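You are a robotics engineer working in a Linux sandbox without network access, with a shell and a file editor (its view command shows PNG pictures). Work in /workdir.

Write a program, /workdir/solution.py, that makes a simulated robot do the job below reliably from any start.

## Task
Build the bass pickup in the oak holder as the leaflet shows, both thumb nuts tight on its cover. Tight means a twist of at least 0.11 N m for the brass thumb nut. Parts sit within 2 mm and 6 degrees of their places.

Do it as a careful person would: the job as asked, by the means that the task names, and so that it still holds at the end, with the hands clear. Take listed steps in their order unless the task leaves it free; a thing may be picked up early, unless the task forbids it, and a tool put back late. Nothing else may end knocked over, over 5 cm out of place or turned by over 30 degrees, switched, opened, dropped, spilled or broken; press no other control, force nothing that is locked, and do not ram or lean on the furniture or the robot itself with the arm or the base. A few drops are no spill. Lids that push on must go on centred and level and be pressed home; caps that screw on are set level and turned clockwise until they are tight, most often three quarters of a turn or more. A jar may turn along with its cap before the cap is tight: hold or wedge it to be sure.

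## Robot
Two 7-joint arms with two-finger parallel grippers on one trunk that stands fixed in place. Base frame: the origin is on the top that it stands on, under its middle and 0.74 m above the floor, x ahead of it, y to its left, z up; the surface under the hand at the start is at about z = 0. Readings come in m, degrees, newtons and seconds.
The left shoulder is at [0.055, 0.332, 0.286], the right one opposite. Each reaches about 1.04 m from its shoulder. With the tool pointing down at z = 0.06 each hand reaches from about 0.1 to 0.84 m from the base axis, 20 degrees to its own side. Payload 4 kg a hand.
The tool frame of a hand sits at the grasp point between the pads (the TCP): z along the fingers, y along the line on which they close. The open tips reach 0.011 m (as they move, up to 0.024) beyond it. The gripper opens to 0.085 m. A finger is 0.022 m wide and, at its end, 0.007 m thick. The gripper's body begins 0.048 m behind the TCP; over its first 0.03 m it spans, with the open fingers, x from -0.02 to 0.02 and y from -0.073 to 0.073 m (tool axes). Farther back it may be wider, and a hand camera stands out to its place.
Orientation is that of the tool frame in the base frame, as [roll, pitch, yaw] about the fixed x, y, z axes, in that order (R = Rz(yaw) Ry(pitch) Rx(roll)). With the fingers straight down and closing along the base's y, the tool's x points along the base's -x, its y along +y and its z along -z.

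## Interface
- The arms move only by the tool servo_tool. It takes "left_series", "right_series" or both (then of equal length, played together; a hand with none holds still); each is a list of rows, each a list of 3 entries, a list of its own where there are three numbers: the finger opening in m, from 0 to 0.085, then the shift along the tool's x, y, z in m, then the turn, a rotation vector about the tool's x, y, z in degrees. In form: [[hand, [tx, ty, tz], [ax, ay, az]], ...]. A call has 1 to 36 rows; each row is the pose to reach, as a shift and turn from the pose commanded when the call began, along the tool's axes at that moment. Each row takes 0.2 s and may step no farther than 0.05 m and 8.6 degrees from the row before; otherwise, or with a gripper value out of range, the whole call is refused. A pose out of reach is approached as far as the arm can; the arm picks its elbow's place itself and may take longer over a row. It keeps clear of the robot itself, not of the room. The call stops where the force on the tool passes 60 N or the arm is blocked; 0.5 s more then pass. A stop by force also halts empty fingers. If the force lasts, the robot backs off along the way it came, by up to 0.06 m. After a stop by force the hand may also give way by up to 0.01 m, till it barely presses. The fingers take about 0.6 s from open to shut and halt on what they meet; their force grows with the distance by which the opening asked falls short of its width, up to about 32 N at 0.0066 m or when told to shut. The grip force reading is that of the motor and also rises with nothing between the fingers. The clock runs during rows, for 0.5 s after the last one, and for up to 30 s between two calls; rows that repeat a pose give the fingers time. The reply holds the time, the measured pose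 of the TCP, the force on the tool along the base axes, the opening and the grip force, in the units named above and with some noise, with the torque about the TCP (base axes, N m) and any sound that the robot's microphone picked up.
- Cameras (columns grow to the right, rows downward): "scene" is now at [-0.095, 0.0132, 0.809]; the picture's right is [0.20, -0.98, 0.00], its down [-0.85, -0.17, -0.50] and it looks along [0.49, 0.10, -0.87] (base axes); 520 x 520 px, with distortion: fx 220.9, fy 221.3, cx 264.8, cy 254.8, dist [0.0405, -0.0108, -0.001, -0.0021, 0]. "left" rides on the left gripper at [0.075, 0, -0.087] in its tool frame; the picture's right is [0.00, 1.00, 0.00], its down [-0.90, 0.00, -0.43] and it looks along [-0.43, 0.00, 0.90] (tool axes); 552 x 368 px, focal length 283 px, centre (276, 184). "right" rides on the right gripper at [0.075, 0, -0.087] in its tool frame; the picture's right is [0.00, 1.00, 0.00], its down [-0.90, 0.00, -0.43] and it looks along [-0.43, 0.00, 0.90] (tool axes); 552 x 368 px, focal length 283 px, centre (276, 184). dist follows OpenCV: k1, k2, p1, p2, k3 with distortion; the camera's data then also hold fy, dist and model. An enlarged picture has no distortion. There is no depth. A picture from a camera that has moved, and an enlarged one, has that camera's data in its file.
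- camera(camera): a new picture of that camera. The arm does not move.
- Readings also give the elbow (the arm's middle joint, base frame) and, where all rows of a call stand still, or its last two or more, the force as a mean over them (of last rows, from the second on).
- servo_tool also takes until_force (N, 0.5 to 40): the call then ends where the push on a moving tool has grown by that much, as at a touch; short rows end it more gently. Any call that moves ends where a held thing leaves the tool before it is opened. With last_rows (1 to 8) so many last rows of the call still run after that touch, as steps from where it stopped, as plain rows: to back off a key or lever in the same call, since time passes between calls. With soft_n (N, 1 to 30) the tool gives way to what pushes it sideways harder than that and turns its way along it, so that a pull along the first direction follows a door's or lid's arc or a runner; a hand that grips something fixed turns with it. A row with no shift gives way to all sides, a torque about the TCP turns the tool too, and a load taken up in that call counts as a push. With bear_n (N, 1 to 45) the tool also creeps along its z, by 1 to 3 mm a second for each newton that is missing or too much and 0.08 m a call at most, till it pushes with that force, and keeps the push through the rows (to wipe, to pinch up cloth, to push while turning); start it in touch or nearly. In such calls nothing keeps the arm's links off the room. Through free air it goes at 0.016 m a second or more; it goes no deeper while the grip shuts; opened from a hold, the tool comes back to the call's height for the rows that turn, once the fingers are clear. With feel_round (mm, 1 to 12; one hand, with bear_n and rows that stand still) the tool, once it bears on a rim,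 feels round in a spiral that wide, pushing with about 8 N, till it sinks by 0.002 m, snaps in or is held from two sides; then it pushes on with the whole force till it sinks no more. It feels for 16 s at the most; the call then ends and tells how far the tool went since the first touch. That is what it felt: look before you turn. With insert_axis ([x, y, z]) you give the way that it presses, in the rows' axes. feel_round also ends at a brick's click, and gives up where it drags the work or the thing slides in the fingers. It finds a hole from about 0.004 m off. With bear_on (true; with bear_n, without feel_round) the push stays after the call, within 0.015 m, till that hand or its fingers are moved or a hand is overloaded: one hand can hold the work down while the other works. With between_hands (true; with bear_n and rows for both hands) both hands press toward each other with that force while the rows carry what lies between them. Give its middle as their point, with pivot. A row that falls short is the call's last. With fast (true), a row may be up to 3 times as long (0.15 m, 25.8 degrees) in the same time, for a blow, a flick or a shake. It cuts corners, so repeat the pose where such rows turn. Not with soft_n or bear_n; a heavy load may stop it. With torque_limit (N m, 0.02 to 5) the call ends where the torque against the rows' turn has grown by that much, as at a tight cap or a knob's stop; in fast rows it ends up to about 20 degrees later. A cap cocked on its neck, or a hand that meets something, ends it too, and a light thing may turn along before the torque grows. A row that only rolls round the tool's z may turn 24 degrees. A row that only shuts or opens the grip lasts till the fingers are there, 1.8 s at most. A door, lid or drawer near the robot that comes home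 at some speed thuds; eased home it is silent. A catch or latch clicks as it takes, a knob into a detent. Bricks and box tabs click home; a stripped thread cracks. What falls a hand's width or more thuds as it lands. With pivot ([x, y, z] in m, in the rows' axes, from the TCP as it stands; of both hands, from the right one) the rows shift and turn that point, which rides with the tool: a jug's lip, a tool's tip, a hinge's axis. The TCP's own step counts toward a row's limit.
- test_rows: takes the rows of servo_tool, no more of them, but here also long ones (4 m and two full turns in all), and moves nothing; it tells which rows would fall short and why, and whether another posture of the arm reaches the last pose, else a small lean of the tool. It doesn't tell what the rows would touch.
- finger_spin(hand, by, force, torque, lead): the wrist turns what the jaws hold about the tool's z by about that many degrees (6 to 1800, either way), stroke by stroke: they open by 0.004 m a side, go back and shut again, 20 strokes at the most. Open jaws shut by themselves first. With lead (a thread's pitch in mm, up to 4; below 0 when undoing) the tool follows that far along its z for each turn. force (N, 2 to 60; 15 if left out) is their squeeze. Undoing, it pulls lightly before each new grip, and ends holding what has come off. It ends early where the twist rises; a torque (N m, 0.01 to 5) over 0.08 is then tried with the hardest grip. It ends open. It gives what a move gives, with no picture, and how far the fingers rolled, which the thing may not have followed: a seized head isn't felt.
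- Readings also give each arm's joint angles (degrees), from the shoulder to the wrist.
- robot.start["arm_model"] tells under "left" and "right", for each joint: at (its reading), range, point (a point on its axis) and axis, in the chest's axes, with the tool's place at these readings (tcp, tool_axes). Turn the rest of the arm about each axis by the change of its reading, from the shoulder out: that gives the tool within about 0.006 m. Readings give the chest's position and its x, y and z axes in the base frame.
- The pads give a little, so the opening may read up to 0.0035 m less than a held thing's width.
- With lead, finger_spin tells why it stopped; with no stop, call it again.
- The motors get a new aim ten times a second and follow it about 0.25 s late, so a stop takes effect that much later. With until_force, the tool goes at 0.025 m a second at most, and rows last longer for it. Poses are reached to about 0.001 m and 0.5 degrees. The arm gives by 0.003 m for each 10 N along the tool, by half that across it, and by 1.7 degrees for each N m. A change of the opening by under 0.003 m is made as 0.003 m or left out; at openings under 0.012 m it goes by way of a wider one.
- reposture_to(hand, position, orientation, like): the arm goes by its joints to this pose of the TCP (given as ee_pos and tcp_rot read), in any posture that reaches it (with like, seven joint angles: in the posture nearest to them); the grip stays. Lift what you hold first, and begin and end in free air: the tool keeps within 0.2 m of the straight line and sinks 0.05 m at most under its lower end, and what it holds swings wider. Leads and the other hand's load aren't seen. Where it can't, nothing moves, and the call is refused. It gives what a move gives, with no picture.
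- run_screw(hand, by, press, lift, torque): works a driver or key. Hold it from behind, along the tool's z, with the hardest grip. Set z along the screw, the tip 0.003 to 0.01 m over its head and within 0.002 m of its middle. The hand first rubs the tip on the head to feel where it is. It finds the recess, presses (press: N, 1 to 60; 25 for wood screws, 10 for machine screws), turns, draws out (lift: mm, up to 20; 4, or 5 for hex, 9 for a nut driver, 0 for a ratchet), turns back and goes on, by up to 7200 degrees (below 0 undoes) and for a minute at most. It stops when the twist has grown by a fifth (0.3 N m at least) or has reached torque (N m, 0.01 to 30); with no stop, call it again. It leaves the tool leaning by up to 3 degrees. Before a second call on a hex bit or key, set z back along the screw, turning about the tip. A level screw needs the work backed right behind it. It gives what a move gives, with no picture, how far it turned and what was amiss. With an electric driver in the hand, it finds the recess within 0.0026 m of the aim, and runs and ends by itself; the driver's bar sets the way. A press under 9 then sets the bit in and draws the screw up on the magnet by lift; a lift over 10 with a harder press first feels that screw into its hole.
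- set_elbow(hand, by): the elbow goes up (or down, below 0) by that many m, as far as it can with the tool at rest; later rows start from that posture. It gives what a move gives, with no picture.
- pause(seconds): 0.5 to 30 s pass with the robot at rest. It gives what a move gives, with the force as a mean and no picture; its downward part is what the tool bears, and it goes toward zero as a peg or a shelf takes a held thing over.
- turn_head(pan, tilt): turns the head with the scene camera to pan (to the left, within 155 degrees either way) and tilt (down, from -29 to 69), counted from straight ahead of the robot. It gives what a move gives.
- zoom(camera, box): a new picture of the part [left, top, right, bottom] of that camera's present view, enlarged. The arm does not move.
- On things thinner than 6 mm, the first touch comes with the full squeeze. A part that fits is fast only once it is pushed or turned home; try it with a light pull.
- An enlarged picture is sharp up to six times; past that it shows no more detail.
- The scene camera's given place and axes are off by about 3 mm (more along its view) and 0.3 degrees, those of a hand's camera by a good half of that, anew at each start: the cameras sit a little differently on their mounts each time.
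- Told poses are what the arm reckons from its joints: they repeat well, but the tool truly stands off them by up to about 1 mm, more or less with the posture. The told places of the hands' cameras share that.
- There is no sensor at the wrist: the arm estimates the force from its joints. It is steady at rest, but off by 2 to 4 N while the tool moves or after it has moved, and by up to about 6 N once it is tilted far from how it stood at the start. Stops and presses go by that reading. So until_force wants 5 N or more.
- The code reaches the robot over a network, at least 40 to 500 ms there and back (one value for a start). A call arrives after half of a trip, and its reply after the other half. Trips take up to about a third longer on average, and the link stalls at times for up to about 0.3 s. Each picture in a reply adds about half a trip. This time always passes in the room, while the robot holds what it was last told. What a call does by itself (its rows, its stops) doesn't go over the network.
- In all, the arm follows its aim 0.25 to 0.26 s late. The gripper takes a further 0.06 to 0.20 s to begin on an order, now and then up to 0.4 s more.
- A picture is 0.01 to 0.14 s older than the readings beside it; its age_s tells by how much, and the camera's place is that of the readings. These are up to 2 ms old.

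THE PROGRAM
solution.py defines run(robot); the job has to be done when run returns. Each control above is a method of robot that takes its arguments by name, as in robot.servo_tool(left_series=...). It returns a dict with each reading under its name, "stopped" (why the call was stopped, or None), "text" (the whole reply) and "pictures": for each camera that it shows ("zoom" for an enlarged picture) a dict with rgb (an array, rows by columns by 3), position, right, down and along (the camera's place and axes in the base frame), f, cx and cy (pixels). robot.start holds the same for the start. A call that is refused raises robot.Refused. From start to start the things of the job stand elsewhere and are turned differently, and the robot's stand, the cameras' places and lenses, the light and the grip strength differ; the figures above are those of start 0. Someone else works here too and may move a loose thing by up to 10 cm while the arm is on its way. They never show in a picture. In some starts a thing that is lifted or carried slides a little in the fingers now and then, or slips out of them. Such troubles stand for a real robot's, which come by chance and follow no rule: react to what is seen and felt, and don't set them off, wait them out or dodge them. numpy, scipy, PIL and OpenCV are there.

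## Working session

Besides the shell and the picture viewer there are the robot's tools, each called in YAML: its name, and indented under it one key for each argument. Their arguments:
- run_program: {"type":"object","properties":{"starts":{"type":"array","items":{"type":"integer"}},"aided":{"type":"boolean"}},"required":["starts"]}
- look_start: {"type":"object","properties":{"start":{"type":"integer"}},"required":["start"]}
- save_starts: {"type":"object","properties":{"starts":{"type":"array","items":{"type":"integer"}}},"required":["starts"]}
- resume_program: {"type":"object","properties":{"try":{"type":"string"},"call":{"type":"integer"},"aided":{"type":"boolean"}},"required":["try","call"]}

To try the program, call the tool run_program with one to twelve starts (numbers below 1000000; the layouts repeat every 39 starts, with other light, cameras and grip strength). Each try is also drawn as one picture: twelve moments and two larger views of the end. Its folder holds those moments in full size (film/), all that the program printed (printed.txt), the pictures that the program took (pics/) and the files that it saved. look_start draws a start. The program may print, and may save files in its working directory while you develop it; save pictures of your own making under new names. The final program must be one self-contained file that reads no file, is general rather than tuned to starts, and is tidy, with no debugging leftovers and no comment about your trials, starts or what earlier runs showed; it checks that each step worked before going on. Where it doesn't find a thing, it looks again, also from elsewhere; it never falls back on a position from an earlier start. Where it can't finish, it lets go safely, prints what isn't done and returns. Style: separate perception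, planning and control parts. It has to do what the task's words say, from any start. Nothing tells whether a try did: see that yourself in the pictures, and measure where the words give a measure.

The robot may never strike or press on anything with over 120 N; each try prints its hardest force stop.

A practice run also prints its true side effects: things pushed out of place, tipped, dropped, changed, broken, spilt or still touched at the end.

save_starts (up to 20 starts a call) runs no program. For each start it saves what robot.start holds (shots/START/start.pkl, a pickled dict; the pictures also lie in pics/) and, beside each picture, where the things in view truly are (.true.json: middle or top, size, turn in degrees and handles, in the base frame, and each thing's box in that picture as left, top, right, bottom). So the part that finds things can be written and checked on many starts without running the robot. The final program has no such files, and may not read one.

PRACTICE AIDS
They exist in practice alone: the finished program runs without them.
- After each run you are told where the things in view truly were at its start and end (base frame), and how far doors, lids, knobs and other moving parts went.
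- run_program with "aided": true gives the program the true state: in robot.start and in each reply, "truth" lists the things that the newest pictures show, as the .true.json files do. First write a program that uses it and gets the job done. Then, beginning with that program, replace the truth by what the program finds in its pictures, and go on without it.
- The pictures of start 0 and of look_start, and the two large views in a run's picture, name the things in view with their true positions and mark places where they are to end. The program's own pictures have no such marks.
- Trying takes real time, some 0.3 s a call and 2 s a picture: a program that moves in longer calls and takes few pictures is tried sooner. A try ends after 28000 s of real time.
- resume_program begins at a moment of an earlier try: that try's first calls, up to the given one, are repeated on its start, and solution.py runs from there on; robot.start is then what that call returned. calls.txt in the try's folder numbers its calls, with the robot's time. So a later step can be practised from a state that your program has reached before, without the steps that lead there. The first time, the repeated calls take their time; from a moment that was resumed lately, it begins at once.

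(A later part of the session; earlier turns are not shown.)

```bash
cd /workdir; cat src/40_kinematics.py
```

```text
# ======================================================================================
# Planning: kinematics, clearance and routes
# ======================================================================================


class Kinematics:
    """One arm, described standing straight up with all joints at zero."""

    def __init__(self, model, chest):
        self.limits = np.array(model['range'], float)
        self.points = apply(chest, np.multiply(model['point'], 1000))
        self.axes = unit(np.array(model['axis'])) @ chest[:3, :3].T
        tool = shift(*np.multiply(model['tcp'], 1000))
        tool[:3, :3] = Rotation.from_matrix(np.transpose(model['tool_axes'])).as_matrix()
        links = self.links(-np.array(model['at']))
        self.points, self.axes = self.joints(links)
        self.tool = links[-1] @ chest @ tool
        self.shoulder = np.r_[self.points[0, :2], self.points[1, 2]]

    def links(self, q):
        """How each link is moved from the upright arm, for joint angles (..., 7)."""
        angle = np.radians(q)[..., None, None]
        cross = np.cross(np.eye(3), self.axes[:, None])
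        spin = np.eye(3) + np.sin(angle) * cross + (1 - np.cos(angle)) * (cross @ cross)
        links = np.zeros(np.shape(q) + (4, 4))
        links[..., :3, :3] = spin
        links[..., :3, 3] = self.points - (spin @ self.points[..., None])[..., 0]
        links[..., 3, 3] = 1
        for i in range(1, 7):
            links[..., i, :, :] = links[..., i - 1, :, :] @ links[..., i, :, :]
        return links

    def joints(self, links):
        spin = links[..., :3, :3]
        return (spin @ self.points[..., None])[..., 0] + links[..., :3, 3], (spin @ self.axes[..., None])[..., 0]

    def forward(self, q):
        return self.links(q)[..., -1, :, :] @ self.tool

    def slack(self, q):
        """Degrees left to the nearest joint limit or to a stretched elbow."""
        low = self.limits[:, 0] + [0, 0, 0, 15, 0, 0, 0]
        return np.minimum(q - low, self.limits[:, 1] - q).min(-1)

    def converge(self, q, target, rounds=3):
        """The postures nearest to q (n, 7) with the tool at the target, and which of them got there."""
        for left in range(rounds, -1, -1):
            links = self.links(q)
            tool = links[:, -1] @ self.tool
            twist = Rotation.from_matrix(target[..., :3, :3] @ tool[:, :3, :3].swapaxes(1, 2)).as_rotvec()
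            error = np.c_[target[..., :3, 3] - tool[:, :3, 3], 300 * twist]
            if not left:
                return q, norm(error) < 0.5
            points, axes = self.joints(links)
            jacobian = np.concatenate([np.cross(axes, tool[:, None, :3, 3] - points), 300 * axes], 2)
            gram = jacobian.swapaxes(1, 2) @ jacobian + 4 * np.eye(6)
            q = q + np.degrees(jacobian @ np.linalg.solve(gram, error[..., None]))[..., 0]

    def postures(self, target):
        """Postures that reach the target, with the elbow at steps round its circle."""
        upper, fore = np.diff(self.points[[1, 3, 5], 2])
        span = target[:3, 3] - (self.tool[2, 3] - self.points[5, 2]) * target[:3, 2] - self.shoulder
        length = norm(span)
        if not 220 < length < upper + fore - 5:
            return np.zeros((0, 7))
        along = (upper ** 2 - fore ** 2 + length ** 2) / (2 * length)
        side = unit(np.cross([0, 0, 1], span))
        swivel = np.radians(np.arange(-60, 61, 10))[:, None]
        elbow = along * span / length + np.sqrt(upper ** 2 - along ** 2) * (
            np.cos(swivel) * np.cross(span / length, side) + np.sin(swivel) * side)
        first, second = unit(elbow), unit(span - elbow)
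        hinge = unit(np.cross(first, second))
        bend = np.degrees(np.arccos((first * second).sum(1)))

        def frames(axis):
            return np.stack([np.cross(hinge, axis), hinge, axis], 2)

        def both_ways(m):
            angles = np.degrees([np.arctan2(m[:, 1, 2], m[:, 0, 2]), np.arccos(m[:, 2, 2].clip(-1, 1)),
                                 np.arctan2(m[:, 2, 1], -m[:, 2, 0])]).T
            return angles, angles * [1, -1, 1] + [180, 0, 180]

        wrist = frames(second).swapaxes(1, 2) @ target[:3, :3] @ self.tool[:3, :3].T
        q = np.vstack([np.c_[a, bend, b] for a in both_ways(frames(first)) for b in both_ways(wrist)])
        q = wrap(q * np.sign(self.axes.sum(1)))
        q = q[(self.slack(q) > 0) & (abs(q[:, [2, 4]]).max(1) < 110)]  # leaves out twisted shoulders and wrists
        if not len(q):
            return q
        q, reached = self.converge(q, target)
        return q[reached & (self.slack(q) > JOINT_SLACK)]


DOWN = turn(x=180)
JOINT_SLACK = 3.0
REST = np.array([0.0, -20, 0, 62, 0, 30, 0])
LEVERS = np.array([800, 900, 550, 600, 320, 330, 110]) * np.pi / 180  # sweep of the arm per degree of a joint

# Balls that wrap the arm: joints before it, height above the shoulder, offset outward, radius.
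ARM_BALLS = np.array([
    (0, -255, 0, 50), (0, -205, 0, 50), (0, -155, 0, 50), (1, -110, 0, 52), (1, -60, -12, 56), (1, 0, -28, 55),
    (2, 0, 32, 55), (2, 60, 24, 54), (2, 120, 12, 52), (2, 180, 10, 52), (3, 240, 10, 54), (3, 300, 12, 54),
    (3, 360, 24, 54), (3, 421, 32, 55), (4, 421, -24, 55), (4, 480, -14, 52), (4, 540, 0, 44), (4, 590, 0, 42),
    (4, 640, 0, 42), (5, 690, 12, 42), (5, 735, 16, 44), (6, 735, -16, 44), (6, 780, -12, 42), (6, 830, 0, 40)])


class Arm:
    """What the planner knows of an arm: its shape, its posture and what it holds."""

    def __init__(self, name, model, chest):
        self.name = name
        self.kinematics = Kinematics(model, chest)
        self.side = np.sign(self.kinematics.shoulder[1])
        self.q = np.array(model['at'], float)
        self.tool = self.aim = self.kinematics.forward(self.q)
        self.gap = self.asked_gap = WIDE_OPEN
        self.held = None  # a thing, with its pose in the tool frame
        self.camera = CAMERA_MOUNT

    def grips(self, held):
        """Whether the fingers stand as far apart as they do on this thing; one that leaned is held by its corners."""
        return held.breadth - 2.5 < self.gap < max(held.breadth, np.ptp(held.outline()[:, 1])) + 2.5

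    def balls(self, q, hand):
        """Centres (..., n, 3) and radii of the arm's balls, followed by those of the hand."""
        links = self.kinematics.links(q)
        frames = np.concatenate([np.broadcast_to(np.eye(4), links[..., :1, :, :].shape), links], -3)
        frames = frames[..., ARM_BALLS[:, 0], :3, :]
        upright = self.kinematics.shoulder + np.c_[0 * ARM_BALLS[:, 1], self.side * ARM_BALLS[:, 2], ARM_BALLS[:, 1]]
        arm = (frames[..., :3] @ upright[..., None])[..., 0] + frames[..., 3]
        tool = links[..., -1, :, :] @ self.kinematics.tool
        placed = hand[:, :3] @ tool[..., :3, :3].swapaxes(-1, -2) + tool[..., None, :3, 3]
        return np.concatenate([arm, placed], -2), np.r_[ARM_BALLS[:, 3], hand[:, 3]]


class Space:
    """The room in which one arm, with given balls at its hand, can move while the other stands still.
    A laden hand has to stay low and point down, so that a part that slips does not fall far.
    In a tight place the hand may come nearer to its own arm, almost as near as the robot lets it."""

    def __init__(self, arm, hand, solids, other, other_q, laden=False, tight=False):
        self.arm, self.hand, self.solids, self.laden = arm, hand, solids, laden
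        self.own_margin = 4 if tight else 14
        self.kinematics = arm.kinematics
        centres, radii = other.balls(other_q, hand_balls(WIDE_OPEN))
        self.other = centres[radii > 12], radii[radii > 12]
        self.moving = np.r_[ARM_BALLS[:, 0] > 1, np.ones(len(hand), bool)]
        self.outer = np.r_[ARM_BALLS[:, 1] > 600, np.ones(len(hand), bool)]
        self.inner = np.r_[ARM_BALLS[:, 1] < 200, np.zeros(len(hand), bool)]

    def clearance(self, q):
        return self.gaps(q).min(1)

    def gaps(self, q):
        """For postures (n, 7): the room beyond the safety margins to each solid, to the arm itself,
        to the other arm and to the edge of the elbow-up postures, which are those that the robot keeps to."""
        centres, radii = self.arm.balls(q, self.hand)
        centres = centres.astype('f4')
        padded = radii * 1.15

        def between(chosen, others, other_radii):
            a = centres[:, chosen]
            squares = (a ** 2).sum(-1)[..., None] + (others ** 2).sum(-1)[..., None, :]
            squares -= 2 * a @ others.swapaxes(-1, -2)
            return (np.sqrt(np.maximum(squares, 0)) - padded[chosen, None] - other_radii).min((1, 2))

        room = (distances(centres[:, self.moving], self.solids) - padded[self.moving, None]).min(1)
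        own = between(self.outer, centres[:, self.inner], radii[self.inner] + self.own_margin)
        other = between(self.moving & (radii > 6), self.other[0].astype('f4'), self.other[1] + 15)
        shoulder, elbow, wrist = (centres[:, np.flatnonzero(ARM_BALLS[:, 1] == z)].mean(1) for z in (0, 421, 735))
        line = unit(wrist - shoulder)
        outward = unit(np.cross(line, np.cross(elbow - shoulder, line)))
        upward = outward[:, 2] / np.hypot(line[:, 0], line[:, 1])
        gaps = np.c_[room, own, other, 400 * (upward - np.cos(np.radians(62))), elbow[:, 0] + 130]
        if self.laden:
            tool = self.kinematics.forward(q)
            gaps = np.c_[gaps, 200 - tool[:, 2, 3], -200 * (tool[:, 2, 2] + 0.5)]
        return gaps

    def descents(self, q, start, end):
        """Follows the straight line from start to end from the postures q, as the servo would.
        Gives the postures at the end and the least clearance and joint slack on the way."""
        steps = int(max(norm(end[:3, 3] - start[:3, 3]) / 30, angle_between(start, end) / 15)) + 1
        room, slack = self.clearance(q), self.kinematics.slack(q)
        for share in np.arange(1, steps + 1) / steps:
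            q, reached = self.kinematics.converge(q, between_poses(start, end, share), 2)
            room = np.where(reached, np.minimum(room, self.clearance(q)), -np.inf)
            slack = np.minimum(slack, self.kinematics.slack(q))
        return q, room, slack

    def free(self, a, b, least):
        shares = np.linspace(0, 1, int(abs(b - a) @ LEVERS / 18) + 2)[:, None]
        return all((self.gaps(a + part * (b - a)) >= least).all() for part in (shares[::6], shares))

    def level_route(self, a, b, least, depth=3):
        """A direct route, propped up by postures at the height of its ends wherever it would sag."""
        if self.free(a, b, least):
            return [b]
        if not depth:
            return None
        start, middle, end = self.kinematics.forward(np.array([a, (a + b) / 2, b]))
        prop = raised(middle, max(0, (start[2, 3] + end[2, 3]) / 2 - middle[2, 3]) + 12)
        (q,), (reached,) = self.kinematics.converge((a + b)[None] / 2, prop, 5)
        if not reached or self.kinematics.slack(q) < JOINT_SLACK or (self.gaps(q[None]) < least).any():
            return None
        first = self.level_route(a, q, least, depth - 1)
        second = first and self.level_route(q, b, least, depth - 1)
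        return second and first + second

    def searched_route(self, a, b, least):
        """A route found by growing random trees from both ends, then shortened."""
        chance = np.random.default_rng(0)
        low, high = self.kinematics.limits.T + np.array([[20], [-8]])
        trees = [([a], [-1]), ([b], [-1])]

        def grow(tree, goal, steps):
            nodes, parents = tree
            at = int(norm((np.array(nodes) - goal) * LEVERS).argmin())
            for _ in range(steps):
                way = goal - nodes[at]
                share = min(1.0, 250 / max(norm(way * LEVERS), 1e-6))
                if not self.free(nodes[at], nodes[at] + share * way, least):
                    break
                nodes.append(nodes[at] + share * way)
                parents.append(at)
                at = len(nodes) - 1
                if share == 1:
                    return at, True
            return at, False

        def branch(tree, at):
            return [] if at < 0 else branch(tree, tree[1][at]) + [tree[0][at]]

        for attempt in range(150 if self.laden else 1500):
            one, other = trees[attempt % 2], trees[1 - attempt % 2]
            goal = chance.normal(a + chance.random() * (b - a), chance.uniform(15, 70) / (1 + self.laden))
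            if self.laden:
                tool = self.kinematics.forward(goal)
                goal = self.kinematics.converge(goal[None], raised(levelled(tool), 150) @ DOWN)[0][0]
            tip, _ = grow(one, goal.clip(low, high), 3)
            meeting, met = grow(other, one[0][tip], 30)
            if met:
                path = branch(one, tip) + branch(other, meeting)[-2::-1]
                return self.shortened(path[::-1] if attempt % 2 else path, least, chance)[1:]
        return None

    def shortened(self, path, least, chance):
        for _ in range(60):
            if len(path) < 3:
                break
            i, j = np.sort(chance.choice(len(path) - 1, 2, replace=False))
            a, b = (path[k] + chance.random() * (path[k + 1] - path[k]) for k in (i, j))
            if self.free(a, b, least):
                path = path[:i + 1] + [a, b] + path[j + 1:]
        kept = [0]
        while kept[-1] < len(path) - 1:
            kept.append(next(j for j in range(len(path) - 1, kept[-1], -1)
                             if j == kept[-1] + 1 or self.free(path[kept[-1]], path[j], least)))
        return [path[i] for i in kept]

    def hops(self, a, b):
        """Splits a move until the tool stays near a straight line, so that the robot takes it as it is."""
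        places = self.kinematics.forward(np.linspace(a, b, 13))[:, :3, 3]
        bulge = norm(places - np.linspace(places[0], places[-1], 13)).max()
        if bulge < 130 and places[:, 2].min() > places[[0, -1], 2].min() - 30 and abs(b - a).max() < 170:
            return [b]
        return self.hops(a, (a + b) / 2) + self.hops((a + b) / 2, b)

    def route(self, a, b):
        """Postures that lead from a to b in joint-straight hops, or None."""
        least = np.minimum(0, self.gaps(np.array([a, b])).min(0) - 0.5)
        path = self.level_route(a, b, least) or self.searched_route(a, b, least)
        return path and [q for start, end in zip([a] + path, path) for q in self.hops(start, end)]
```

```bash
cd /workdir; cat src/41_planner.py
```

```text
# ======================================================================================
# Planning: grasps, places and viewpoints
# ======================================================================================

CLUTTER_TOP = 60.0  # nothing in the work area is taller than this
HOVER = 72.0  # the height of the lowest point of the hand and its load between moves
GRIP_HEIGHT = {PLATE: 0.8, MAGNET: 3.0, COIL: 7.5, POLE: 9.0, COVER: 9.0, NUT: 4.0}  # fingertips over the underside
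CARRY_WEIGHTS = np.array([1, 1, 1, 1, 0.7, 0.7, 0.3])  # how much each joint counts in the length of a carry
NUT_GRIP = Thing(NUT, shift(z=finger_reach(NUT.width) + GRIP_HEIGHT[NUT]) @ DOWN)
STROKE = 140.0  # how far the hand rolls at a time on a nut; a longer stroke would swing the elbow out
RELEASE = 4.0  # how much wider than a part the fingers open to let it go


@dataclass
class Move:
    """A tool pose to which an arm comes down, from the posture q, with its fingers so far apart."""
    tool: np.ndarray
    gap: float
    cost: float
    held: Thing = None  # the part in the tool frame, when the fingers are shut
    laden: bool = False  # whether the hand comes with the part or for it
    hover: float = HOVER
    stroke: np.ndarray = None  # the shift by which the shut fingers then draw a part over the bench
    slant: tuple = (0, 0)  # how far the way up from there runs level for each millimetre that it rises
    arm: Arm = None
    q: np.ndarray = None

    def above(self, height):
        return raised(self.tool, height, self.slant)


def wrapped(gap, held=None):
    """The balls round the hand and what it holds."""
    if held is None:
        return hand_balls(gap)
    corners = held.corners()
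    return np.vstack([hand_balls(gap), np.c_[np.vstack([corners, (corners[:4] + corners[4:]) / 2]), np.zeros(12)]])


def lowest(tool, balls):
    return (apply(tool, balls[:, :3])[:, 2] - balls[:, 3]).min()


def hand_height(tool, gap, held):
    """The height of the lowest point of the hand and its load, be the fingers nearly shut or wide open."""
    return min(lowest(tool, wrapped(min(gap, 30), held)), lowest(tool, hand_balls(WIDE_OPEN)))


def hand_room(tools, gaps, solids, heights=(0, 6, 14, 26, 44)):
    """The least distance between the hand and the solids on the way down to each of the tool poses."""
    tools, gaps = np.array(tools), np.broadcast_to(gaps, len(tools))
    near = [solids[i] for i in np.flatnonzero(distances(tools[:, :3, 3], solids).min(0) < 230)]
    room = np.full(len(tools), 99.0)
    for gap in np.unique(gaps) if near else ():
        balls, chosen = hand_balls(gap), tools[gaps == gap]
        centres = balls[:, :3] @ chosen[:, :3, :3].swapaxes(1, 2) + chosen[:, None, :3, 3]
        room[gaps == gap] = np.min([(distances(centres + [0, 0, height], near).min(2) - 1.1 * balls[:, 3]).min(1)
                                    for height in heights], 0)
    return room


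def grasp_pose(thing, tip, tilt, skew=0.0):
    """The tool pose that has the fingertips at a point, and the thing as it is held once the pads have squared it up.
    They close along its y axis, unless it is on its edge."""
    azimuth = heading(thing.pose) if thing.on_edge else heading(thing.pose @ turn(z=90)) - 90
    square = shift(*tip) @ turn(z=azimuth) @ DOWN
    to_tool = turn(y=tilt) @ shift(z=-finger_reach(thing.breadth))
    held = thing.moved(inverse(square @ to_tool))
    if thing.shape is POLE and held.pose[2, 2] > 0:  # either end may be its top
        held.pose = held.pose @ shift(z=thing.shape.height) @ turn(y=180)
    return square @ turn(z=skew) @ to_tool, held


def lying_grasps(thing, awkward):
    """Grasps of a round thing on its side. The hand leans so far toward its top that it can then stand the thing up,
    with the pads and the camera just clear of the bench. The awkward ones only get it out of a tight place."""
    shape = thing.shape
    level = thing.pose @ turn(z=np.degrees(np.arctan2(thing.pose[2, 1], thing.pose[2, 0])))
    ways = [(0, offset, -1.5) for offset in about(8, 4)] if awkward else []
    for tilt in (0, -25, 25) if awkward else (52, -38):
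        sine, cosine = abs(turn(y=tilt)[0, [2, 0]])
        offset = 0 if awkward else np.sign(tilt) * (shape.height / 2 + 0.3 - 11 * cosine)
        ways.append((tilt, offset, 0.7 + 11 * sine - shape.width / 2))
    for frame, (tilt, offset, height) in itertools.product((level, level @ turn(z=180)), ways):
        tip = thing.middle + offset * np.cross(frame[:3, 1], (0, 0, 1)) + [0, 0, height]
        tool, held = grasp_pose(Thing(shape, frame), tip, tilt)
        if awkward or held.pose[2, 2] < 0:
            yield awkward * (abs(offset) / 4 + height + 4), shape.width, tool, held
    if awkward:
        yield from crosswise_grasps(Thing(shape, level))


def crosswise_grasps(thing):
    """Grasps of a round thing on its side from any direction, with the lowest part of the pads at its middle.
    They take it by its ends or its corners."""
    outline, floor = thing.outline(), thing.middle - [0, 0, thing.shape.width / 2 - 0.7]
    for azimuth, tilt in itertools.product(range(0, 360, 10), (0, -25, 25, -45, 45)):
        tip = shift(x=8 * np.sin(np.radians(2 * tilt)), z=11 * np.sin(np.radians(abs(tilt))))
        tool = shift(*floor) @ turn(z=azimuth) @ tip @ DOWN @ turn(y=tilt) @ shift(z=-finger_reach(thing.breadth))
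        span = np.ptp(outline @ tool[:3, 1]).round()
        yield 8 + abs(tilt) / 15 + span / 3, span, tool, thing.moved(inverse(tool))


def standing_grasps(thing, awkward):
    """Grasps of a thing on its underside or its edge. The awkward ones take a round thing with the edges of the pads,
    and a long one with the pads at an angle to its sides. One on its head is taken so that it can be turned over."""
    shape = thing.shape
    tall = shape.width if thing.on_edge else shape.height
    overturn = thing.upside_down and not awkward
    if shape.round:
        ways = itertools.product(range(0, 360, 15), (-6, 6) if awkward else [0], [0])
    elif overturn:
        ways = itertools.product((0, 180), (-40, -32), [0])
    elif shape is COVER and thing.on_edge:  # it is hollow but for its ends
        ways = itertools.product((0, 180), (-52, 52), [0])
    else:
        ways = itertools.product((0, 180), about(0.38 * min(shape.length, 104), 13 if awkward else 8),
                                 (-40, -20, 20, 40) if awkward else [0])
    tilts = [-42] if overturn else [0, -10, 10, -20, 20, -30, 30, -42, 42]
    for (spin, offset, skew), tilt in itertools.product(ways, tilts):
        frame = thing.pose @ turn(z=spin)
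        height = max(GRIP_HEIGHT[shape], 0.6 + 11 * np.sin(np.radians(abs(tilt))), thing.on_edge * min(tall - 10, 22))
        tip = thing.middle + offset * frame[:3, 0] + [0, 0, height - tall / 2]
        span = thing.breadth / np.cos(np.radians(skew)) + 22 * np.tan(np.radians(abs(skew)))
        yield abs(tilt) / 5 + abs(offset) / 8 + abs(skew) / 5, span, *grasp_pose(Thing(shape, frame), tip, tilt, skew)


def low_grasps(thing, others):
    """Grasps of a small upright thing by a hand that nearly lies down. It gets in beside its own arm's foot,
    and the farther it keeps from that the better."""
    tip, gap = thing.middle + [0, 0, 10.5 - thing.shape.height / 2], thing.breadth + 5
    for azimuth, swerve in itertools.product(range(360), (0, -12, 12)):
        tool, held = grasp_pose(Thing(thing.shape, thing.pose @ turn(z=azimuth)), tip, 57)
        cost = 18 + max(0, 100 - distances(apply(tool, [0, 0, -100]), ARM_FEET).min()) / 2 + abs(swerve) / 40
        move = Move(tool, gap, cost, held, slant=tuple(turn(z=swerve)[:2, :2] @ -tool[:2, 2]))
        path = [move.above(height) for height in (0, 4, 8, 14, 26, 44)]
        if hand_room(path, gap, others + thing.solids, [0]).min() > 0.3:
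            yield move


class Planner:
    def __init__(self, arms):
        self.arms = arms
        self.bench = None

    def other(self, arm):
        return self.arms[1 - self.arms.index(arm)]

    def fixtures(self, arm):
        if self.bench:
            return self.bench.fixtures
        centres, radii = arm.balls(arm.q, hand_balls(arm.gap))  # the bench has not been seen yet
        left = max(440, (centres[:, 1] + radii).max() + 10)
        return HEAD_POST + ROOM + [layer(100), block((-FAR, FAR), (left, FAR), (-FAR, FAR))] + [
            block((x, FAR), (-FAR, FAR), (-FAR, top)) for x, top in ((130, 210), (470, 290), (640, FAR))]

    def route(self, arm, q, held):
        """Postures that take an arm to q with what it holds, or None. At work, the other arm is always at rest."""
        other = self.other(arm)
        balls = wrapped(held.breadth, held) if held else wrapped(WIDE_OPEN)
        solids = self.fixtures(arm) + [layer(CLUTTER_TOP)]
        return Space(arm, balls, solids, other, REST if self.bench else other.q, bool(held)).route(arm.q, q)

    def low_space(self, arm, move):
        """The space of an arm whose fingers are down among the parts."""
        balls, solids = hand_balls(move.gap), self.bench.fixtures + [layer(0)]
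        return Space(arm, balls[balls[:, 3] > 12], solids, self.other(arm), REST, tight=any(move.slant))

    def postures(self, arm, move):
        """The postures from which an arm can make a move, and their costs. The other arm is taken to be at rest."""
        above = move.above(max(0, move.hover - hand_height(move.tool, move.gap, move.held)))
        present, reached = arm.kinematics.converge(arm.q[None], above)
        q = np.vstack([arm.kinematics.postures(above), present[reached & (abs(present - arm.q).max() < 20)]])
        if len(q):
            balls = wrapped(move.held.breadth, move.held) if move.laden else wrapped(WIDE_OPEN)
            space = Space(arm, balls, self.bench.fixtures + [layer(CLUTTER_TOP - 8)], self.other(arm), REST)
            q = q[space.clearance(q) > 0]
        if not len(q):
            return q, np.zeros(0)
        _, room, slack = self.low_space(arm, move).descents(q, above, move.tool)
        costs = (move.cost + np.maximum(0, 25 - room) / 5 + np.maximum(0, 20 - slack) / 5
                 + np.maximum(0, 10 - abs(q[:, [1, 5]])).sum(1) / 8)
        able = (room > 0) & (slack > JOINT_SLACK)
        return q[able], costs[able]

    def options(self, arm, moves, onward=None):
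        """The moves that the arm can make, each in its best posture, the more promising ones first.
        With onward, a function that gives the postures and costs of the move to follow, these count too."""
        for move in sorted(moves, key=lambda move: move.cost + angle_between(arm.tool, move.tool) / 90):
            later, later_costs = onward(move) if onward else (arm.q[None], np.zeros(1))
            q, costs = self.postures(arm, move) if len(later) else ([], None)
            if len(q):
                carry = norm((q[:, None] - later) * CARRY_WEIGHTS)
                if onward or move.laden:
                    costs = costs + np.where(carry < 150, carry / 45 + later_costs, np.inf).min(1)
                costs = costs + norm(q - arm.q) / 90
                if costs.min() < np.inf:
                    yield replace(move, cost=costs.min(), arm=arm, q=q[costs.argmin()])

    def best(self, arm, moves, onward=None):
        """The cheapest of the first few moves that the arm can make."""
        options = sorted(itertools.islice(self.options(arm, moves, onward), 4), key=lambda move: move.cost)
        return next((move for move in options if self.route(arm, move.q, move.held if move.laden else None)), None)

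    def surroundings(self, thing):
        """The solids that fingers which go for this thing must not touch."""
        return solids_of(other for other in self.bench.things if other is not thing) + self.bench.fixtures + ARM_FEET

    def grasps(self, thing, awkward=False):
        """The grasps of a loose thing that leave room for the hand."""
        lying = thing.shape.round and thing.lean > 37
        costs, spans, tools, helds = zip(*(lying_grasps if lying else standing_grasps)(thing, awkward))
        others = self.surroundings(thing)
        shut = hand_room(tools, thing.breadth, others, [0])
        gaps = np.minimum(np.add.outer([16, 9, 5], spans), WIDE_OPEN)
        rooms = np.array([np.minimum(shut, hand_room(tools, gap, others + thing.solids)) for gap in gaps])
        penalties = np.where(rooms > 0.3, np.maximum(0, 4 - rooms) * 1.5 + [[0], [1], [3]], np.inf)
        troubles = self.bench.troubles(thing)  # after a grasp has failed, others get their chance
        penalties += 3 * min(troubles, 3) * np.random.default_rng(troubles).random(len(tools))
        moves = [Move(tools[i], gaps[k, i], costs[i] + penalties[k, i], helds[i])
                 for i, k in enumerate(penalties.argmin(0)) if penalties[k, i] < np.inf]
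        return moves + list(low_grasps(thing, others) if awkward and thing.shape.round and not lying else ())

    def release_height(self, tool, seat):
        """How far above this tool pose the fingers have to stay to be clear of the pickup."""
        heights = np.arange(0, 16, 0.5)
        solids = solids_of(self.bench.built)
        room = hand_room([raised(tool, height) for height in heights], seat.shape.width + 1, solids, [0])
        return heights[room < -0.5].max(initial=-0.5) + 0.5

    def placings(self, held, seat, spare=0.0):
        """The moves that bring a part, as it is held, to its seat. With spare, they allow for its sliding a little."""
        lean = np.degrees(np.arccos(np.clip(-held.pose[2, 2], -1, 1)))
        if held.shape is not seat.shape or lean > 24 or abs(held.pose[1, 2]) > 0.08:
            return []
        if seat.shape is NUT and (lean > 5 or abs(held.middle[0]) > 2.5):
            return []
        tools = [self.bench.target(seat) @ turn(z=spin) @ inverse(held.pose) for spin in (0, 180)]
        others = solids_of(self.bench.loose + [self.bench.pole_block])
        return [Move(tool, seat.shape.width + RELEASE, lean / 4, held, True) for tool in tools
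                if self.release_height(tool, seat) <= seat.drop * (1 - spare)
                and hand_room([tool], seat.shape.width + RELEASE, others)[0] > 0]

    def seating(self, held, seat, tool):
        """Of the two tool poses that bring a held part to its seat, the one nearer to that given."""
        tools = [self.bench.target(seat) @ turn(z=spin) @ inverse(held.pose) for spin in (0, 180)]
        return min(tools, key=lambda other: angle_between(tool, other))

    def screwing(self, seat, arms):
        """A move that brings open fingers round the nut at a seat, at the middle of a stroke.
        A rolling hand takes the arm toward its smallest joint angles, so it starts from those."""
        nut = self.bench.target(seat)
        moves = [Move(nut @ turn(z=spin) @ inverse(NUT_GRIP.pose), NUT.width + 10, 0) for spin in range(0, 360, 20)]
        options = [replace(move, cost=cost + norm(q) / 10 + 6 * change, arm=arm, q=q) for change, arm in enumerate(arms)
                   for move in moves for q, cost in zip(*self.postures(arm, move))]
        for margin, move in itertools.product((10, 0), sorted(options, key=lambda move: move.cost)):
            if all(self.can_go_on(move, move.tool @ turn(z=side * STROKE / 2), margin) for side in SIDES):
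                return move
        return None

    def can_go_on(self, move, end, margin=0.0):
        """Whether the arm can take the tool from the end of a move straight on to another pose."""
        q = move.arm.kinematics.converge(move.q[None], move.tool, 5)[0]
        _, room, slack = self.low_space(move.arm, move).descents(q, move.tool, end)
        return room[0] > margin and slack[0] > JOINT_SLACK

    def onward(self, arm, seat):
        """A function that gives, for a grasp, the postures in which the arm easily seats the part, and their costs."""
        known = {}

        def postures(grasp):
            key = (grasp.held.pose.round() + 0.0).tobytes()
            if key not in known:
                found = [self.postures(arm, move) for move in self.placings(grasp.held, seat, spare=0.15)]
                q, costs = (np.concatenate(part) for part in zip((np.zeros((0, 7)), []), *found))
                known[key] = q[costs < 7.5], costs[costs < 7.5]
            return known[key]
        return postures

    def choose(self, things, arms, seat=None, awkward=False):
        """The best grasp of any of the things, and that thing; with a seat, one that takes it straight there."""
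        grasps = [(thing, self.grasps(thing, awkward)) for thing in things if arms and not self.burden(thing)
                  and (not seat or thing.shape is seat.shape and not (thing.askew or thing.on_edge))]
        grasps.sort(key=lambda pair: (min((move.cost for move in pair[1]), default=0) // 2,
                                      apart(pair[0].pose, self.bench.frame)))
        choices = []
        for change, arm in enumerate(arms):
            onward = seat and self.onward(arm, seat)
            for thing, moves in grasps:
                move = self.best(arm, moves, onward)
                if move and move.cost < 6:
                    return thing, move
                choices += [(move.cost + 3 * change, thing, move)] if move else []
        return min(choices, key=lambda choice: choice[0])[1:] if choices else None

    def builders(self, arms):
        """The arms that reach the holder with ease."""
        return [arm for arm in arms if 265 < norm(self.bench.frame[:2, 3] - arm.kinematics.shoulder[:2]) < 650]

    def fetching(self, things, seat, arms):
        """The thing to go for next and the move: a grasp that takes it straight to its seat if there is one,
        else any grasp, else a stroke that draws it into the open. That also gets its turn where grasps keep failing."""
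        builders = self.builders(arms)
        stubborn = [thing for thing in things if self.bench.troubles(thing) % 4 == 3 or thing.on_studs]
        return (self.dragging(stubborn, arms) or self.choose(things, arms, seat) or self.choose(things, builders)
                or self.choose(things, [arm for arm in arms if arm not in builders])
                or self.choose(things, arms, awkward=True) or self.dragging(things, arms) or (None, None))

    def adapted(self, move, before, thing):
        """The move that was planned for a thing, if that is nearly where it was expected and the hand nearly fits."""
        tool = shift(*(thing.middle - before.middle)[:2]) @ move.tool
        others = solids_of(other for other in self.bench.things if other is not thing)
        near = distances(thing.outline(), before.solids).min(1).max() < 3
        return replace(move, tool=tool) if near and hand_room([tool], move.gap, others)[0] > -1.5 else None

    def strokes(self, thing):
        """Shifts that bring a thing into more open ground without running it into anything fixed, the best first."""
        bench = self.bench
        fixed = solids_of(bench.built + [bench.pole_block]) + bench.fixtures + ARM_FEET
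        loose = solids_of(other for other in bench.loose if other is not thing) + [layer(-FAR / 2)]
        outline, rolls = thing.outline(), thing.shape.round and thing.lean > 45

        def ease(stroke):
            path = outline + np.linspace(0, stroke, 7)[:, None]
            room = distances(path, fixed).min((1, 2))
            if room[1:].min() < np.clip(room[0] - 1, -0.3, 2) or not bench.within(thing.middle + stroke[None])[0]:
                return -np.inf
            middle = thing.middle + stroke + [0, 0, 50]
            sideways = abs(np.cross(stroke, thing.pose[:3, 2])[2])
            return (min(distances(middle, bench.fixtures).min(), 120) + min(distances(middle, ARM_FEET).min(), 220)
                    + 4 * min(room[-1], 20) + 3 * min(distances(path[1:], loose).min(), 5)
                    - max(norm(middle - bench.frame[:3, 3]), 200) / 2 - rolls * sideways)

        strokes = [turn(z=angle)[:3, 0] * length for angle in range(0, 360, 20) for length in (35, 70)]
        eases = np.array([ease(stroke) for stroke in strokes])
        return [strokes[k] for k in np.argsort(-eases) if eases[k] > ease(np.zeros(3))]

    def presses(self, thing, others):
        """Moves that set the lowest edge of the shut fingertips on the top of a thing."""
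        top = max(solid.corners()[:, 2].max() for solid in thing.solids if min(solid.half[:2]) > 3)
        tips = grid((-11, 11), (-7, 7), [finger_reach(0)])
        leans = [(0, 0), *itertools.product((20, 35, 48), (0, 90, 180, 270))]
        offsets, moves = about(0.42 * thing.shape.length, 18), []
        for offset, azimuth, (tilt, spin) in itertools.product(offsets, range(0, 360, 15), leans):
            x, y, _ = thing.middle + offset * thing.pose[:3, 0]
            tool = shift(x, y, top) @ turn(z=azimuth) @ DOWN @ turn(y=tilt) @ turn(z=spin)
            heights = apply(tool, tips)[:, 2]
            edge = tips[heights < heights.min() + 0.1].mean(0)
            moves.append(Move(tool @ shift(*-edge), 0, (abs(offset) + tilt + spin % 180 / 3) / 10))
        tools = [move.tool for move in moves]
        rooms = np.minimum(hand_room(tools, 0, others), hand_room(tools, 0, thing.solids, [2]))
        return [move for move, room in zip(moves, rooms) if room > 0]

    @staticmethod
    def rightings(plate, others):
        """Moves that bring the shut fingers beside the raised edge of a plate on its studs, and strokes to roll it."""
        outward = unit(plate.pose[:3, 2] * [1, 1, 0])
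        edge = apply(plate.pose, [0, np.sign(plate.pose[2, 1]) * PLATE.width / 2, 0])
        tips = [edge + 22 * outward + offset * plate.pose[:3, 0] for offset in about(24, 24)]
        tools = [shift(*tip) @ turn(z=azimuth) @ DOWN @ shift(z=-finger_reach(0))
                 for tip in tips for azimuth in range(0, 360, 30)]
        rooms = hand_room([raised(tool, -26) for tool in tools], 0, others + plate.solids)
        return [Move(tool, 0, 0) for tool, room in zip(tools, rooms) if room > 0], [[0, 0, 28] - 75 * outward]

    def dragging(self, things, arms):
        """A thing, and a move that presses on its top and draws it into the open, or one that rolls it over."""
        for thing in itertools.filterfalse(self.burden, things):
            others = self.surroundings(thing)
            if thing.on_studs:
                presses, strokes = self.rightings(thing, others)
            else:
                presses, strokes = self.presses(thing, others), self.strokes(thing)
            moves = [move for arm in arms for move in itertools.islice(self.options(arm, presses), 20)]
            for stroke, move in itertools.product(strokes, sorted(moves, key=lambda move: move.cost)):
                end = shift(*stroke) @ move.tool
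                if self.can_go_on(move, end) and hand_room([end], 0, others) > 0:
                    return thing, replace(move, stroke=stroke)
        return None

    def burden(self, thing):
        """The loose things that rest on this one."""
        return [other for other in self.bench.loose if other is not thing and other.bottom > thing.bottom + 2.5
                and distances(other.middle * [1, 1, 0] + [0, 0, thing.bottom + 2], thing.solids).min() < 1]

    def neighbours(self, thing):
        """The loose things that may be in the way of taking this one, nearest first."""
        gaps = {other: distances(other.corners(), thing.solids).min()
                for other in self.bench.loose if other is not thing}
        return self.burden(thing) or sorted((other for other in gaps if gaps[other] < 35), key=gaps.get)

    def free_spots(self, arm):
        """Spots on the bench that have room for the held part, well apart, the handiest first."""
        bench, reach = self.bench, arm.held.shape.length / 2
        spots = bench.cells[bench.doubt < 0.3] * [1, 1, 0]
        room = distances(spots + [0, 0, 2], solids_of(bench.things)).min(1) - reach
        open_air = distances(spots + [0, 0, 50], bench.fixtures).min(1)
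        spans = np.array([norm(spots[:, :2] - a.kinematics.shoulder[:2]) for a in self.arms])
        builders = [[a in self.builders(self.arms)] for a in self.arms]
        handy = (builders & (spans > 280) & (spans < 660)).any(0) & (spans > 200).all(0)
        costs = (norm(spots - arm.tool[:3, 3]) / 150 + np.maximum(0, 40 - room) / 5 + np.maximum(0, 130 - open_air) / 12
                 + 20 * ~handy + np.maximum(0, abs(spans[self.arms.index(arm)] - 480) - 170) / 25)
        costs += 10 * (norm(spots[:, None] - np.reshape(bench.failures, (-1, 3))) < 60).sum(1)
        costs[(room < 4) | (open_air < reach + 15)] = np.inf
        while np.isfinite(costs).any():
            spot = spots[costs.argmin()]
            yield spot
            costs[norm(spots - spot) < 45] = np.inf

    def leavings(self, arm, spot, attitude):
        """The moves that leave the held part on a spot and in an attitude, turned about the vertical in any way."""
        held, gap = arm.held, max(arm.held.breadth, arm.gap) + 12
        balls = np.vstack([hand_balls(held.breadth), hand_balls(gap)])
        tools = [shift(*spot) @ turn(z=spin) @ attitude @ inverse(held.pose) for spin in range(0, 360, 30)]
        tools = [raised(tool, max(0, 0.3 - lowest(tool, balls))) for tool in tools
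                 if tool[2, 2] < (-0.5 if tool[2, 3] < 95 else -0.15)]
        rooms = hand_room(tools, gap, solids_of(self.bench.things)) if tools else []
        return [Move(tool, gap, 0, held, True) for tool, room in zip(tools, rooms) if room > 3]

    def setting_down(self, arm):
        """A move that leaves the held part, upright if it can be, where it is easily taken to its seat or stood up.
        A long part that is held on its edge or its head is leaned so far that it settles the right way up."""
        held, spare = arm.held, None
        seat = next((seat for seat in self.bench.seats if seat.pose is None), None)
        seat = seat if seat and seat.shape is held.shape else None
        upright, *others = attitudes(held.shape)
        if not held.shape.round:
            others.insert(0, resting(held.shape, turn(y=-60) if held.pose[2, 2] > 0.5 else turn(x=45)))
        for attitude in [upright] + [rest @ turn(z=spin) for rest in others for spin in (0, 180)]:
            lying = held.shape.round and attitude is not upright
            for spot in itertools.islice(self.free_spots(arm), 14):
                moves = self.leavings(arm, spot, attitude)
                handy = [move for move in moves if not lying or self.choose([held.moved(move.tool)], self.arms)]
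                move = self.best(arm, handy)
                if move and (lying or self.choose([held.moved(move.tool)], self.arms, seat)):
                    return move
                spare = spare or self.best(arm, moves)
            if spare:
                self.bench.failures.append(held.moved(spare.tool).middle)
                return spare
        return None

    @staticmethod
    def straight_down(arm):
        """The move that leaves the held part right under the hand."""
        tool = raised(arm.aim, -arm.held.moved(arm.aim).bottom)
        return Move(tool, arm.gap + RELEASE + 2, 0, arm=arm, q=arm.q)

    def viewpoint(self, point, distance, arms, azimuths=range(0, 360, 30), slants=(-15, 10, -38, 35)):
        """A move that puts a hand's camera at a distance from a point on the bench, with a clear line of sight."""
        moves = []
        for azimuth, slant in itertools.product(azimuths, slants):
            camera = shift(*point) @ turn(z=azimuth) @ DOWN @ turn(y=slant) @ turn(z=90) @ shift(z=-distance)
            if distances(np.linspace(camera[:3, 3], point, 12)[:-1], self.bench.fixtures).min() > 5:
                tool = camera @ turn(x=-8) @ inverse(CAMERA_MOUNT)
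                moves.append(Move(tool, WIDE_OPEN, abs(slant + 15) / 12, hover=0))
        return next(filter(None, (self.best(arm, moves) for arm in arms)), None)
```

```bash
cd /workdir; cat src/50_control.py
```

```text
# ======================================================================================
# Control: the calls to the robot
# ======================================================================================

TOUCH = 7.0  # newtons at which a guarded move ends


class Setback(Exception):
    """A step did not work out; the message tells which."""


class Rig:
    def __init__(self, robot):
        self.robot, start = robot, robot.start
        chest = shift(*np.multiply(start['chest position'], 1000))
        chest[:3, :3] = np.transpose(start['chest axes'])
        self.arms = [Arm(name, start['arm_model'][name], chest) for name in ('right', 'left')]
        self.lenses = start['pictures']
        self.read(start)
        for arm in self.arms:
            arm.aim = arm.tool

    def read(self, reply):
        for arm in self.arms:
            arm.q = np.array(reply[f'{arm.name}_joint angles'], float)
            arm.gap = 1000 * reply[f'{arm.name}_finger_gap']
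            arm.tool = shift(*np.multiply(reply[f'{arm.name}_ee_pos'], 1000))
            arm.tool[:3, :3] = Rotation.from_euler('xyz', reply[f'{arm.name}_tcp_rot'], degrees=True).as_matrix()

    def call(self, control, **arguments):
        try:
            return getattr(self.robot, control)(**arguments)
        except self.robot.Refused as refusal:
            raise Setback(f'{control} was refused: {refusal}') from None

    def act(self, arm, goal, control, **arguments):
        """Makes a call that moves an arm toward a goal, and keeps track of the pose that it is told to hold."""
        reply = self.call(control, **arguments)
        self.read(reply)
        arrived = goal is not None and not reply['stopped'] and norm(arm.tool[:3, 3] - goal[:3, 3]) < 4
        arm.aim = goal if arrived else arm.tool
        return reply

    def hop(self, arm, q):
        """Goes to a posture by the joints; if that is refused, the servo takes the tool along the same path."""
        goal = arm.kinematics.forward(q)
        angles = Rotation.from_matrix(goal[:3, :3]).as_euler('xyz', degrees=True)
        try:
            stopped = self.act(arm, goal, 'reposture_to', hand=arm.name, position=(goal[:3, 3] / 1000).tolist(),
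                               orientation=angles.tolist(), like=q.tolist())['stopped']
        except Setback:
            path = np.linspace(arm.q, q, int(abs(q - arm.q).max() / 15) + 2)[1:]
            stopped = any(self.move(arm, pose) for pose in arm.kinematics.forward(path))
        if stopped:
            raise Setback(f'the {arm.name} arm was stopped on its way')

    def move(self, arm, goal, stride=15.0, wait=0, **options):
        """Moves the tool along a straight line; tells whether it was stopped on the way."""
        way = inverse(arm.aim) @ goal
        offset, twist = way[:3, 3], rotation_vector(way)
        count = int(min(36 - wait, max(norm(offset) / stride, norm(twist) / 6) + 1))
        rows = [[arm.asked_gap / 1000, (share * offset / 1000).tolist(), (share * twist).tolist()]
                for share in np.arange(1, count + 1) / count]
        options[f'{arm.name}_series'] = rows + rows[-1:] * wait
        return bool(self.act(arm, goal, 'servo_tool', **options)['stopped'])

    def lower(self, arm, goal, force=TOUCH, stride=4.0):
        """Moves until the goal or a touch; gives the height above the goal at which the tool ends."""
        self.move(arm, goal, stride, until_force=force)
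        return arm.tool[2, 3] - goal[2, 3]

    @staticmethod
    def trimmed(arm, goal):
        """The goal, offset by the level distance by which the tool now lags behind its aim."""
        return shift(*(arm.aim - arm.tool)[:2, 3].clip(-1.5, 1.5)) @ goal

    def set_fingers(self, arm, gap):
        arm.asked_gap = float(min(gap, WIDE_OPEN))
        self.move(arm, arm.aim, wait=1)

    def spin(self, arm, angle, torque, pitch):
        """Grips a nut, turns it and lets it go; gives the reason if the turn ended early."""
        reply = self.act(arm, None, 'finger_spin', hand=arm.name, by=angle, force=15, torque=torque,
                         lead=pitch if angle > 0 else -pitch)
        return reply['stopped'] or ''

    def zoom(self, camera, pose, points):
        """An enlarged picture that takes in the points."""
        lens = self.lenses[camera]
        size = np.array(lens['rgb'].shape[1::-1], float)
        local = apply(inverse(pose), points)
        uv = ([lens['cx'], lens['cy']] + lens['f'] * local[:, :2] / np.maximum(local[:, 2:], 1)).clip(0, size)
        half = size / 2 * np.clip((np.ptp(uv, axis=0) / size).max() + 0.02, 1 / 6, 1)
        centre = ((uv.min(0) + uv.max(0)) / 2).clip(half, size - half)
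        return self.call('zoom', camera=camera, box=np.r_[centre - half, centre + half].tolist())['pictures']['zoom']

    def overlook(self, points):
        """A view of the points from the head."""
        picture = self.zoom('scene', camera_pose(self.lenses['scene']), points)
        return self.masked(View(picture, camera_pose(picture)))

    def look(self, arm, points):
        """A view of the points from a hand; the place of its camera also gives that of the tool."""
        picture = self.zoom(arm.name, arm.tool @ arm.camera, points)
        arm.tool = camera_pose(picture) @ inverse(CAMERA_MOUNT)
        return self.masked(View(picture, arm.tool @ arm.camera))

    def finger_view(self, arm):
        """A view of the hand's own fingers, in the tool frame."""
        points = np.vstack([pad.corners() for pad in finger_pads(arm.gap + 16)])
        return View(self.zoom(arm.name, CAMERA_MOUNT, points), CAMERA_MOUNT)

    def masked(self, view):
        for arm in self.arms:
            hand = hand_balls(arm.gap)
            centres, radii = arm.balls(arm.q, hand)
            centres[-len(hand):] = apply(arm.tool, hand[:, :3])
            view.mask_balls(centres, np.where(radii > 35, 1.2 * radii, radii))
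            if norm(arm.tool[:3, 3] - view.eye) < 150:
                view.usable &= view.beside([pad.moved(arm.tool) for pad in finger_pads(arm.gap)])
        return view
```

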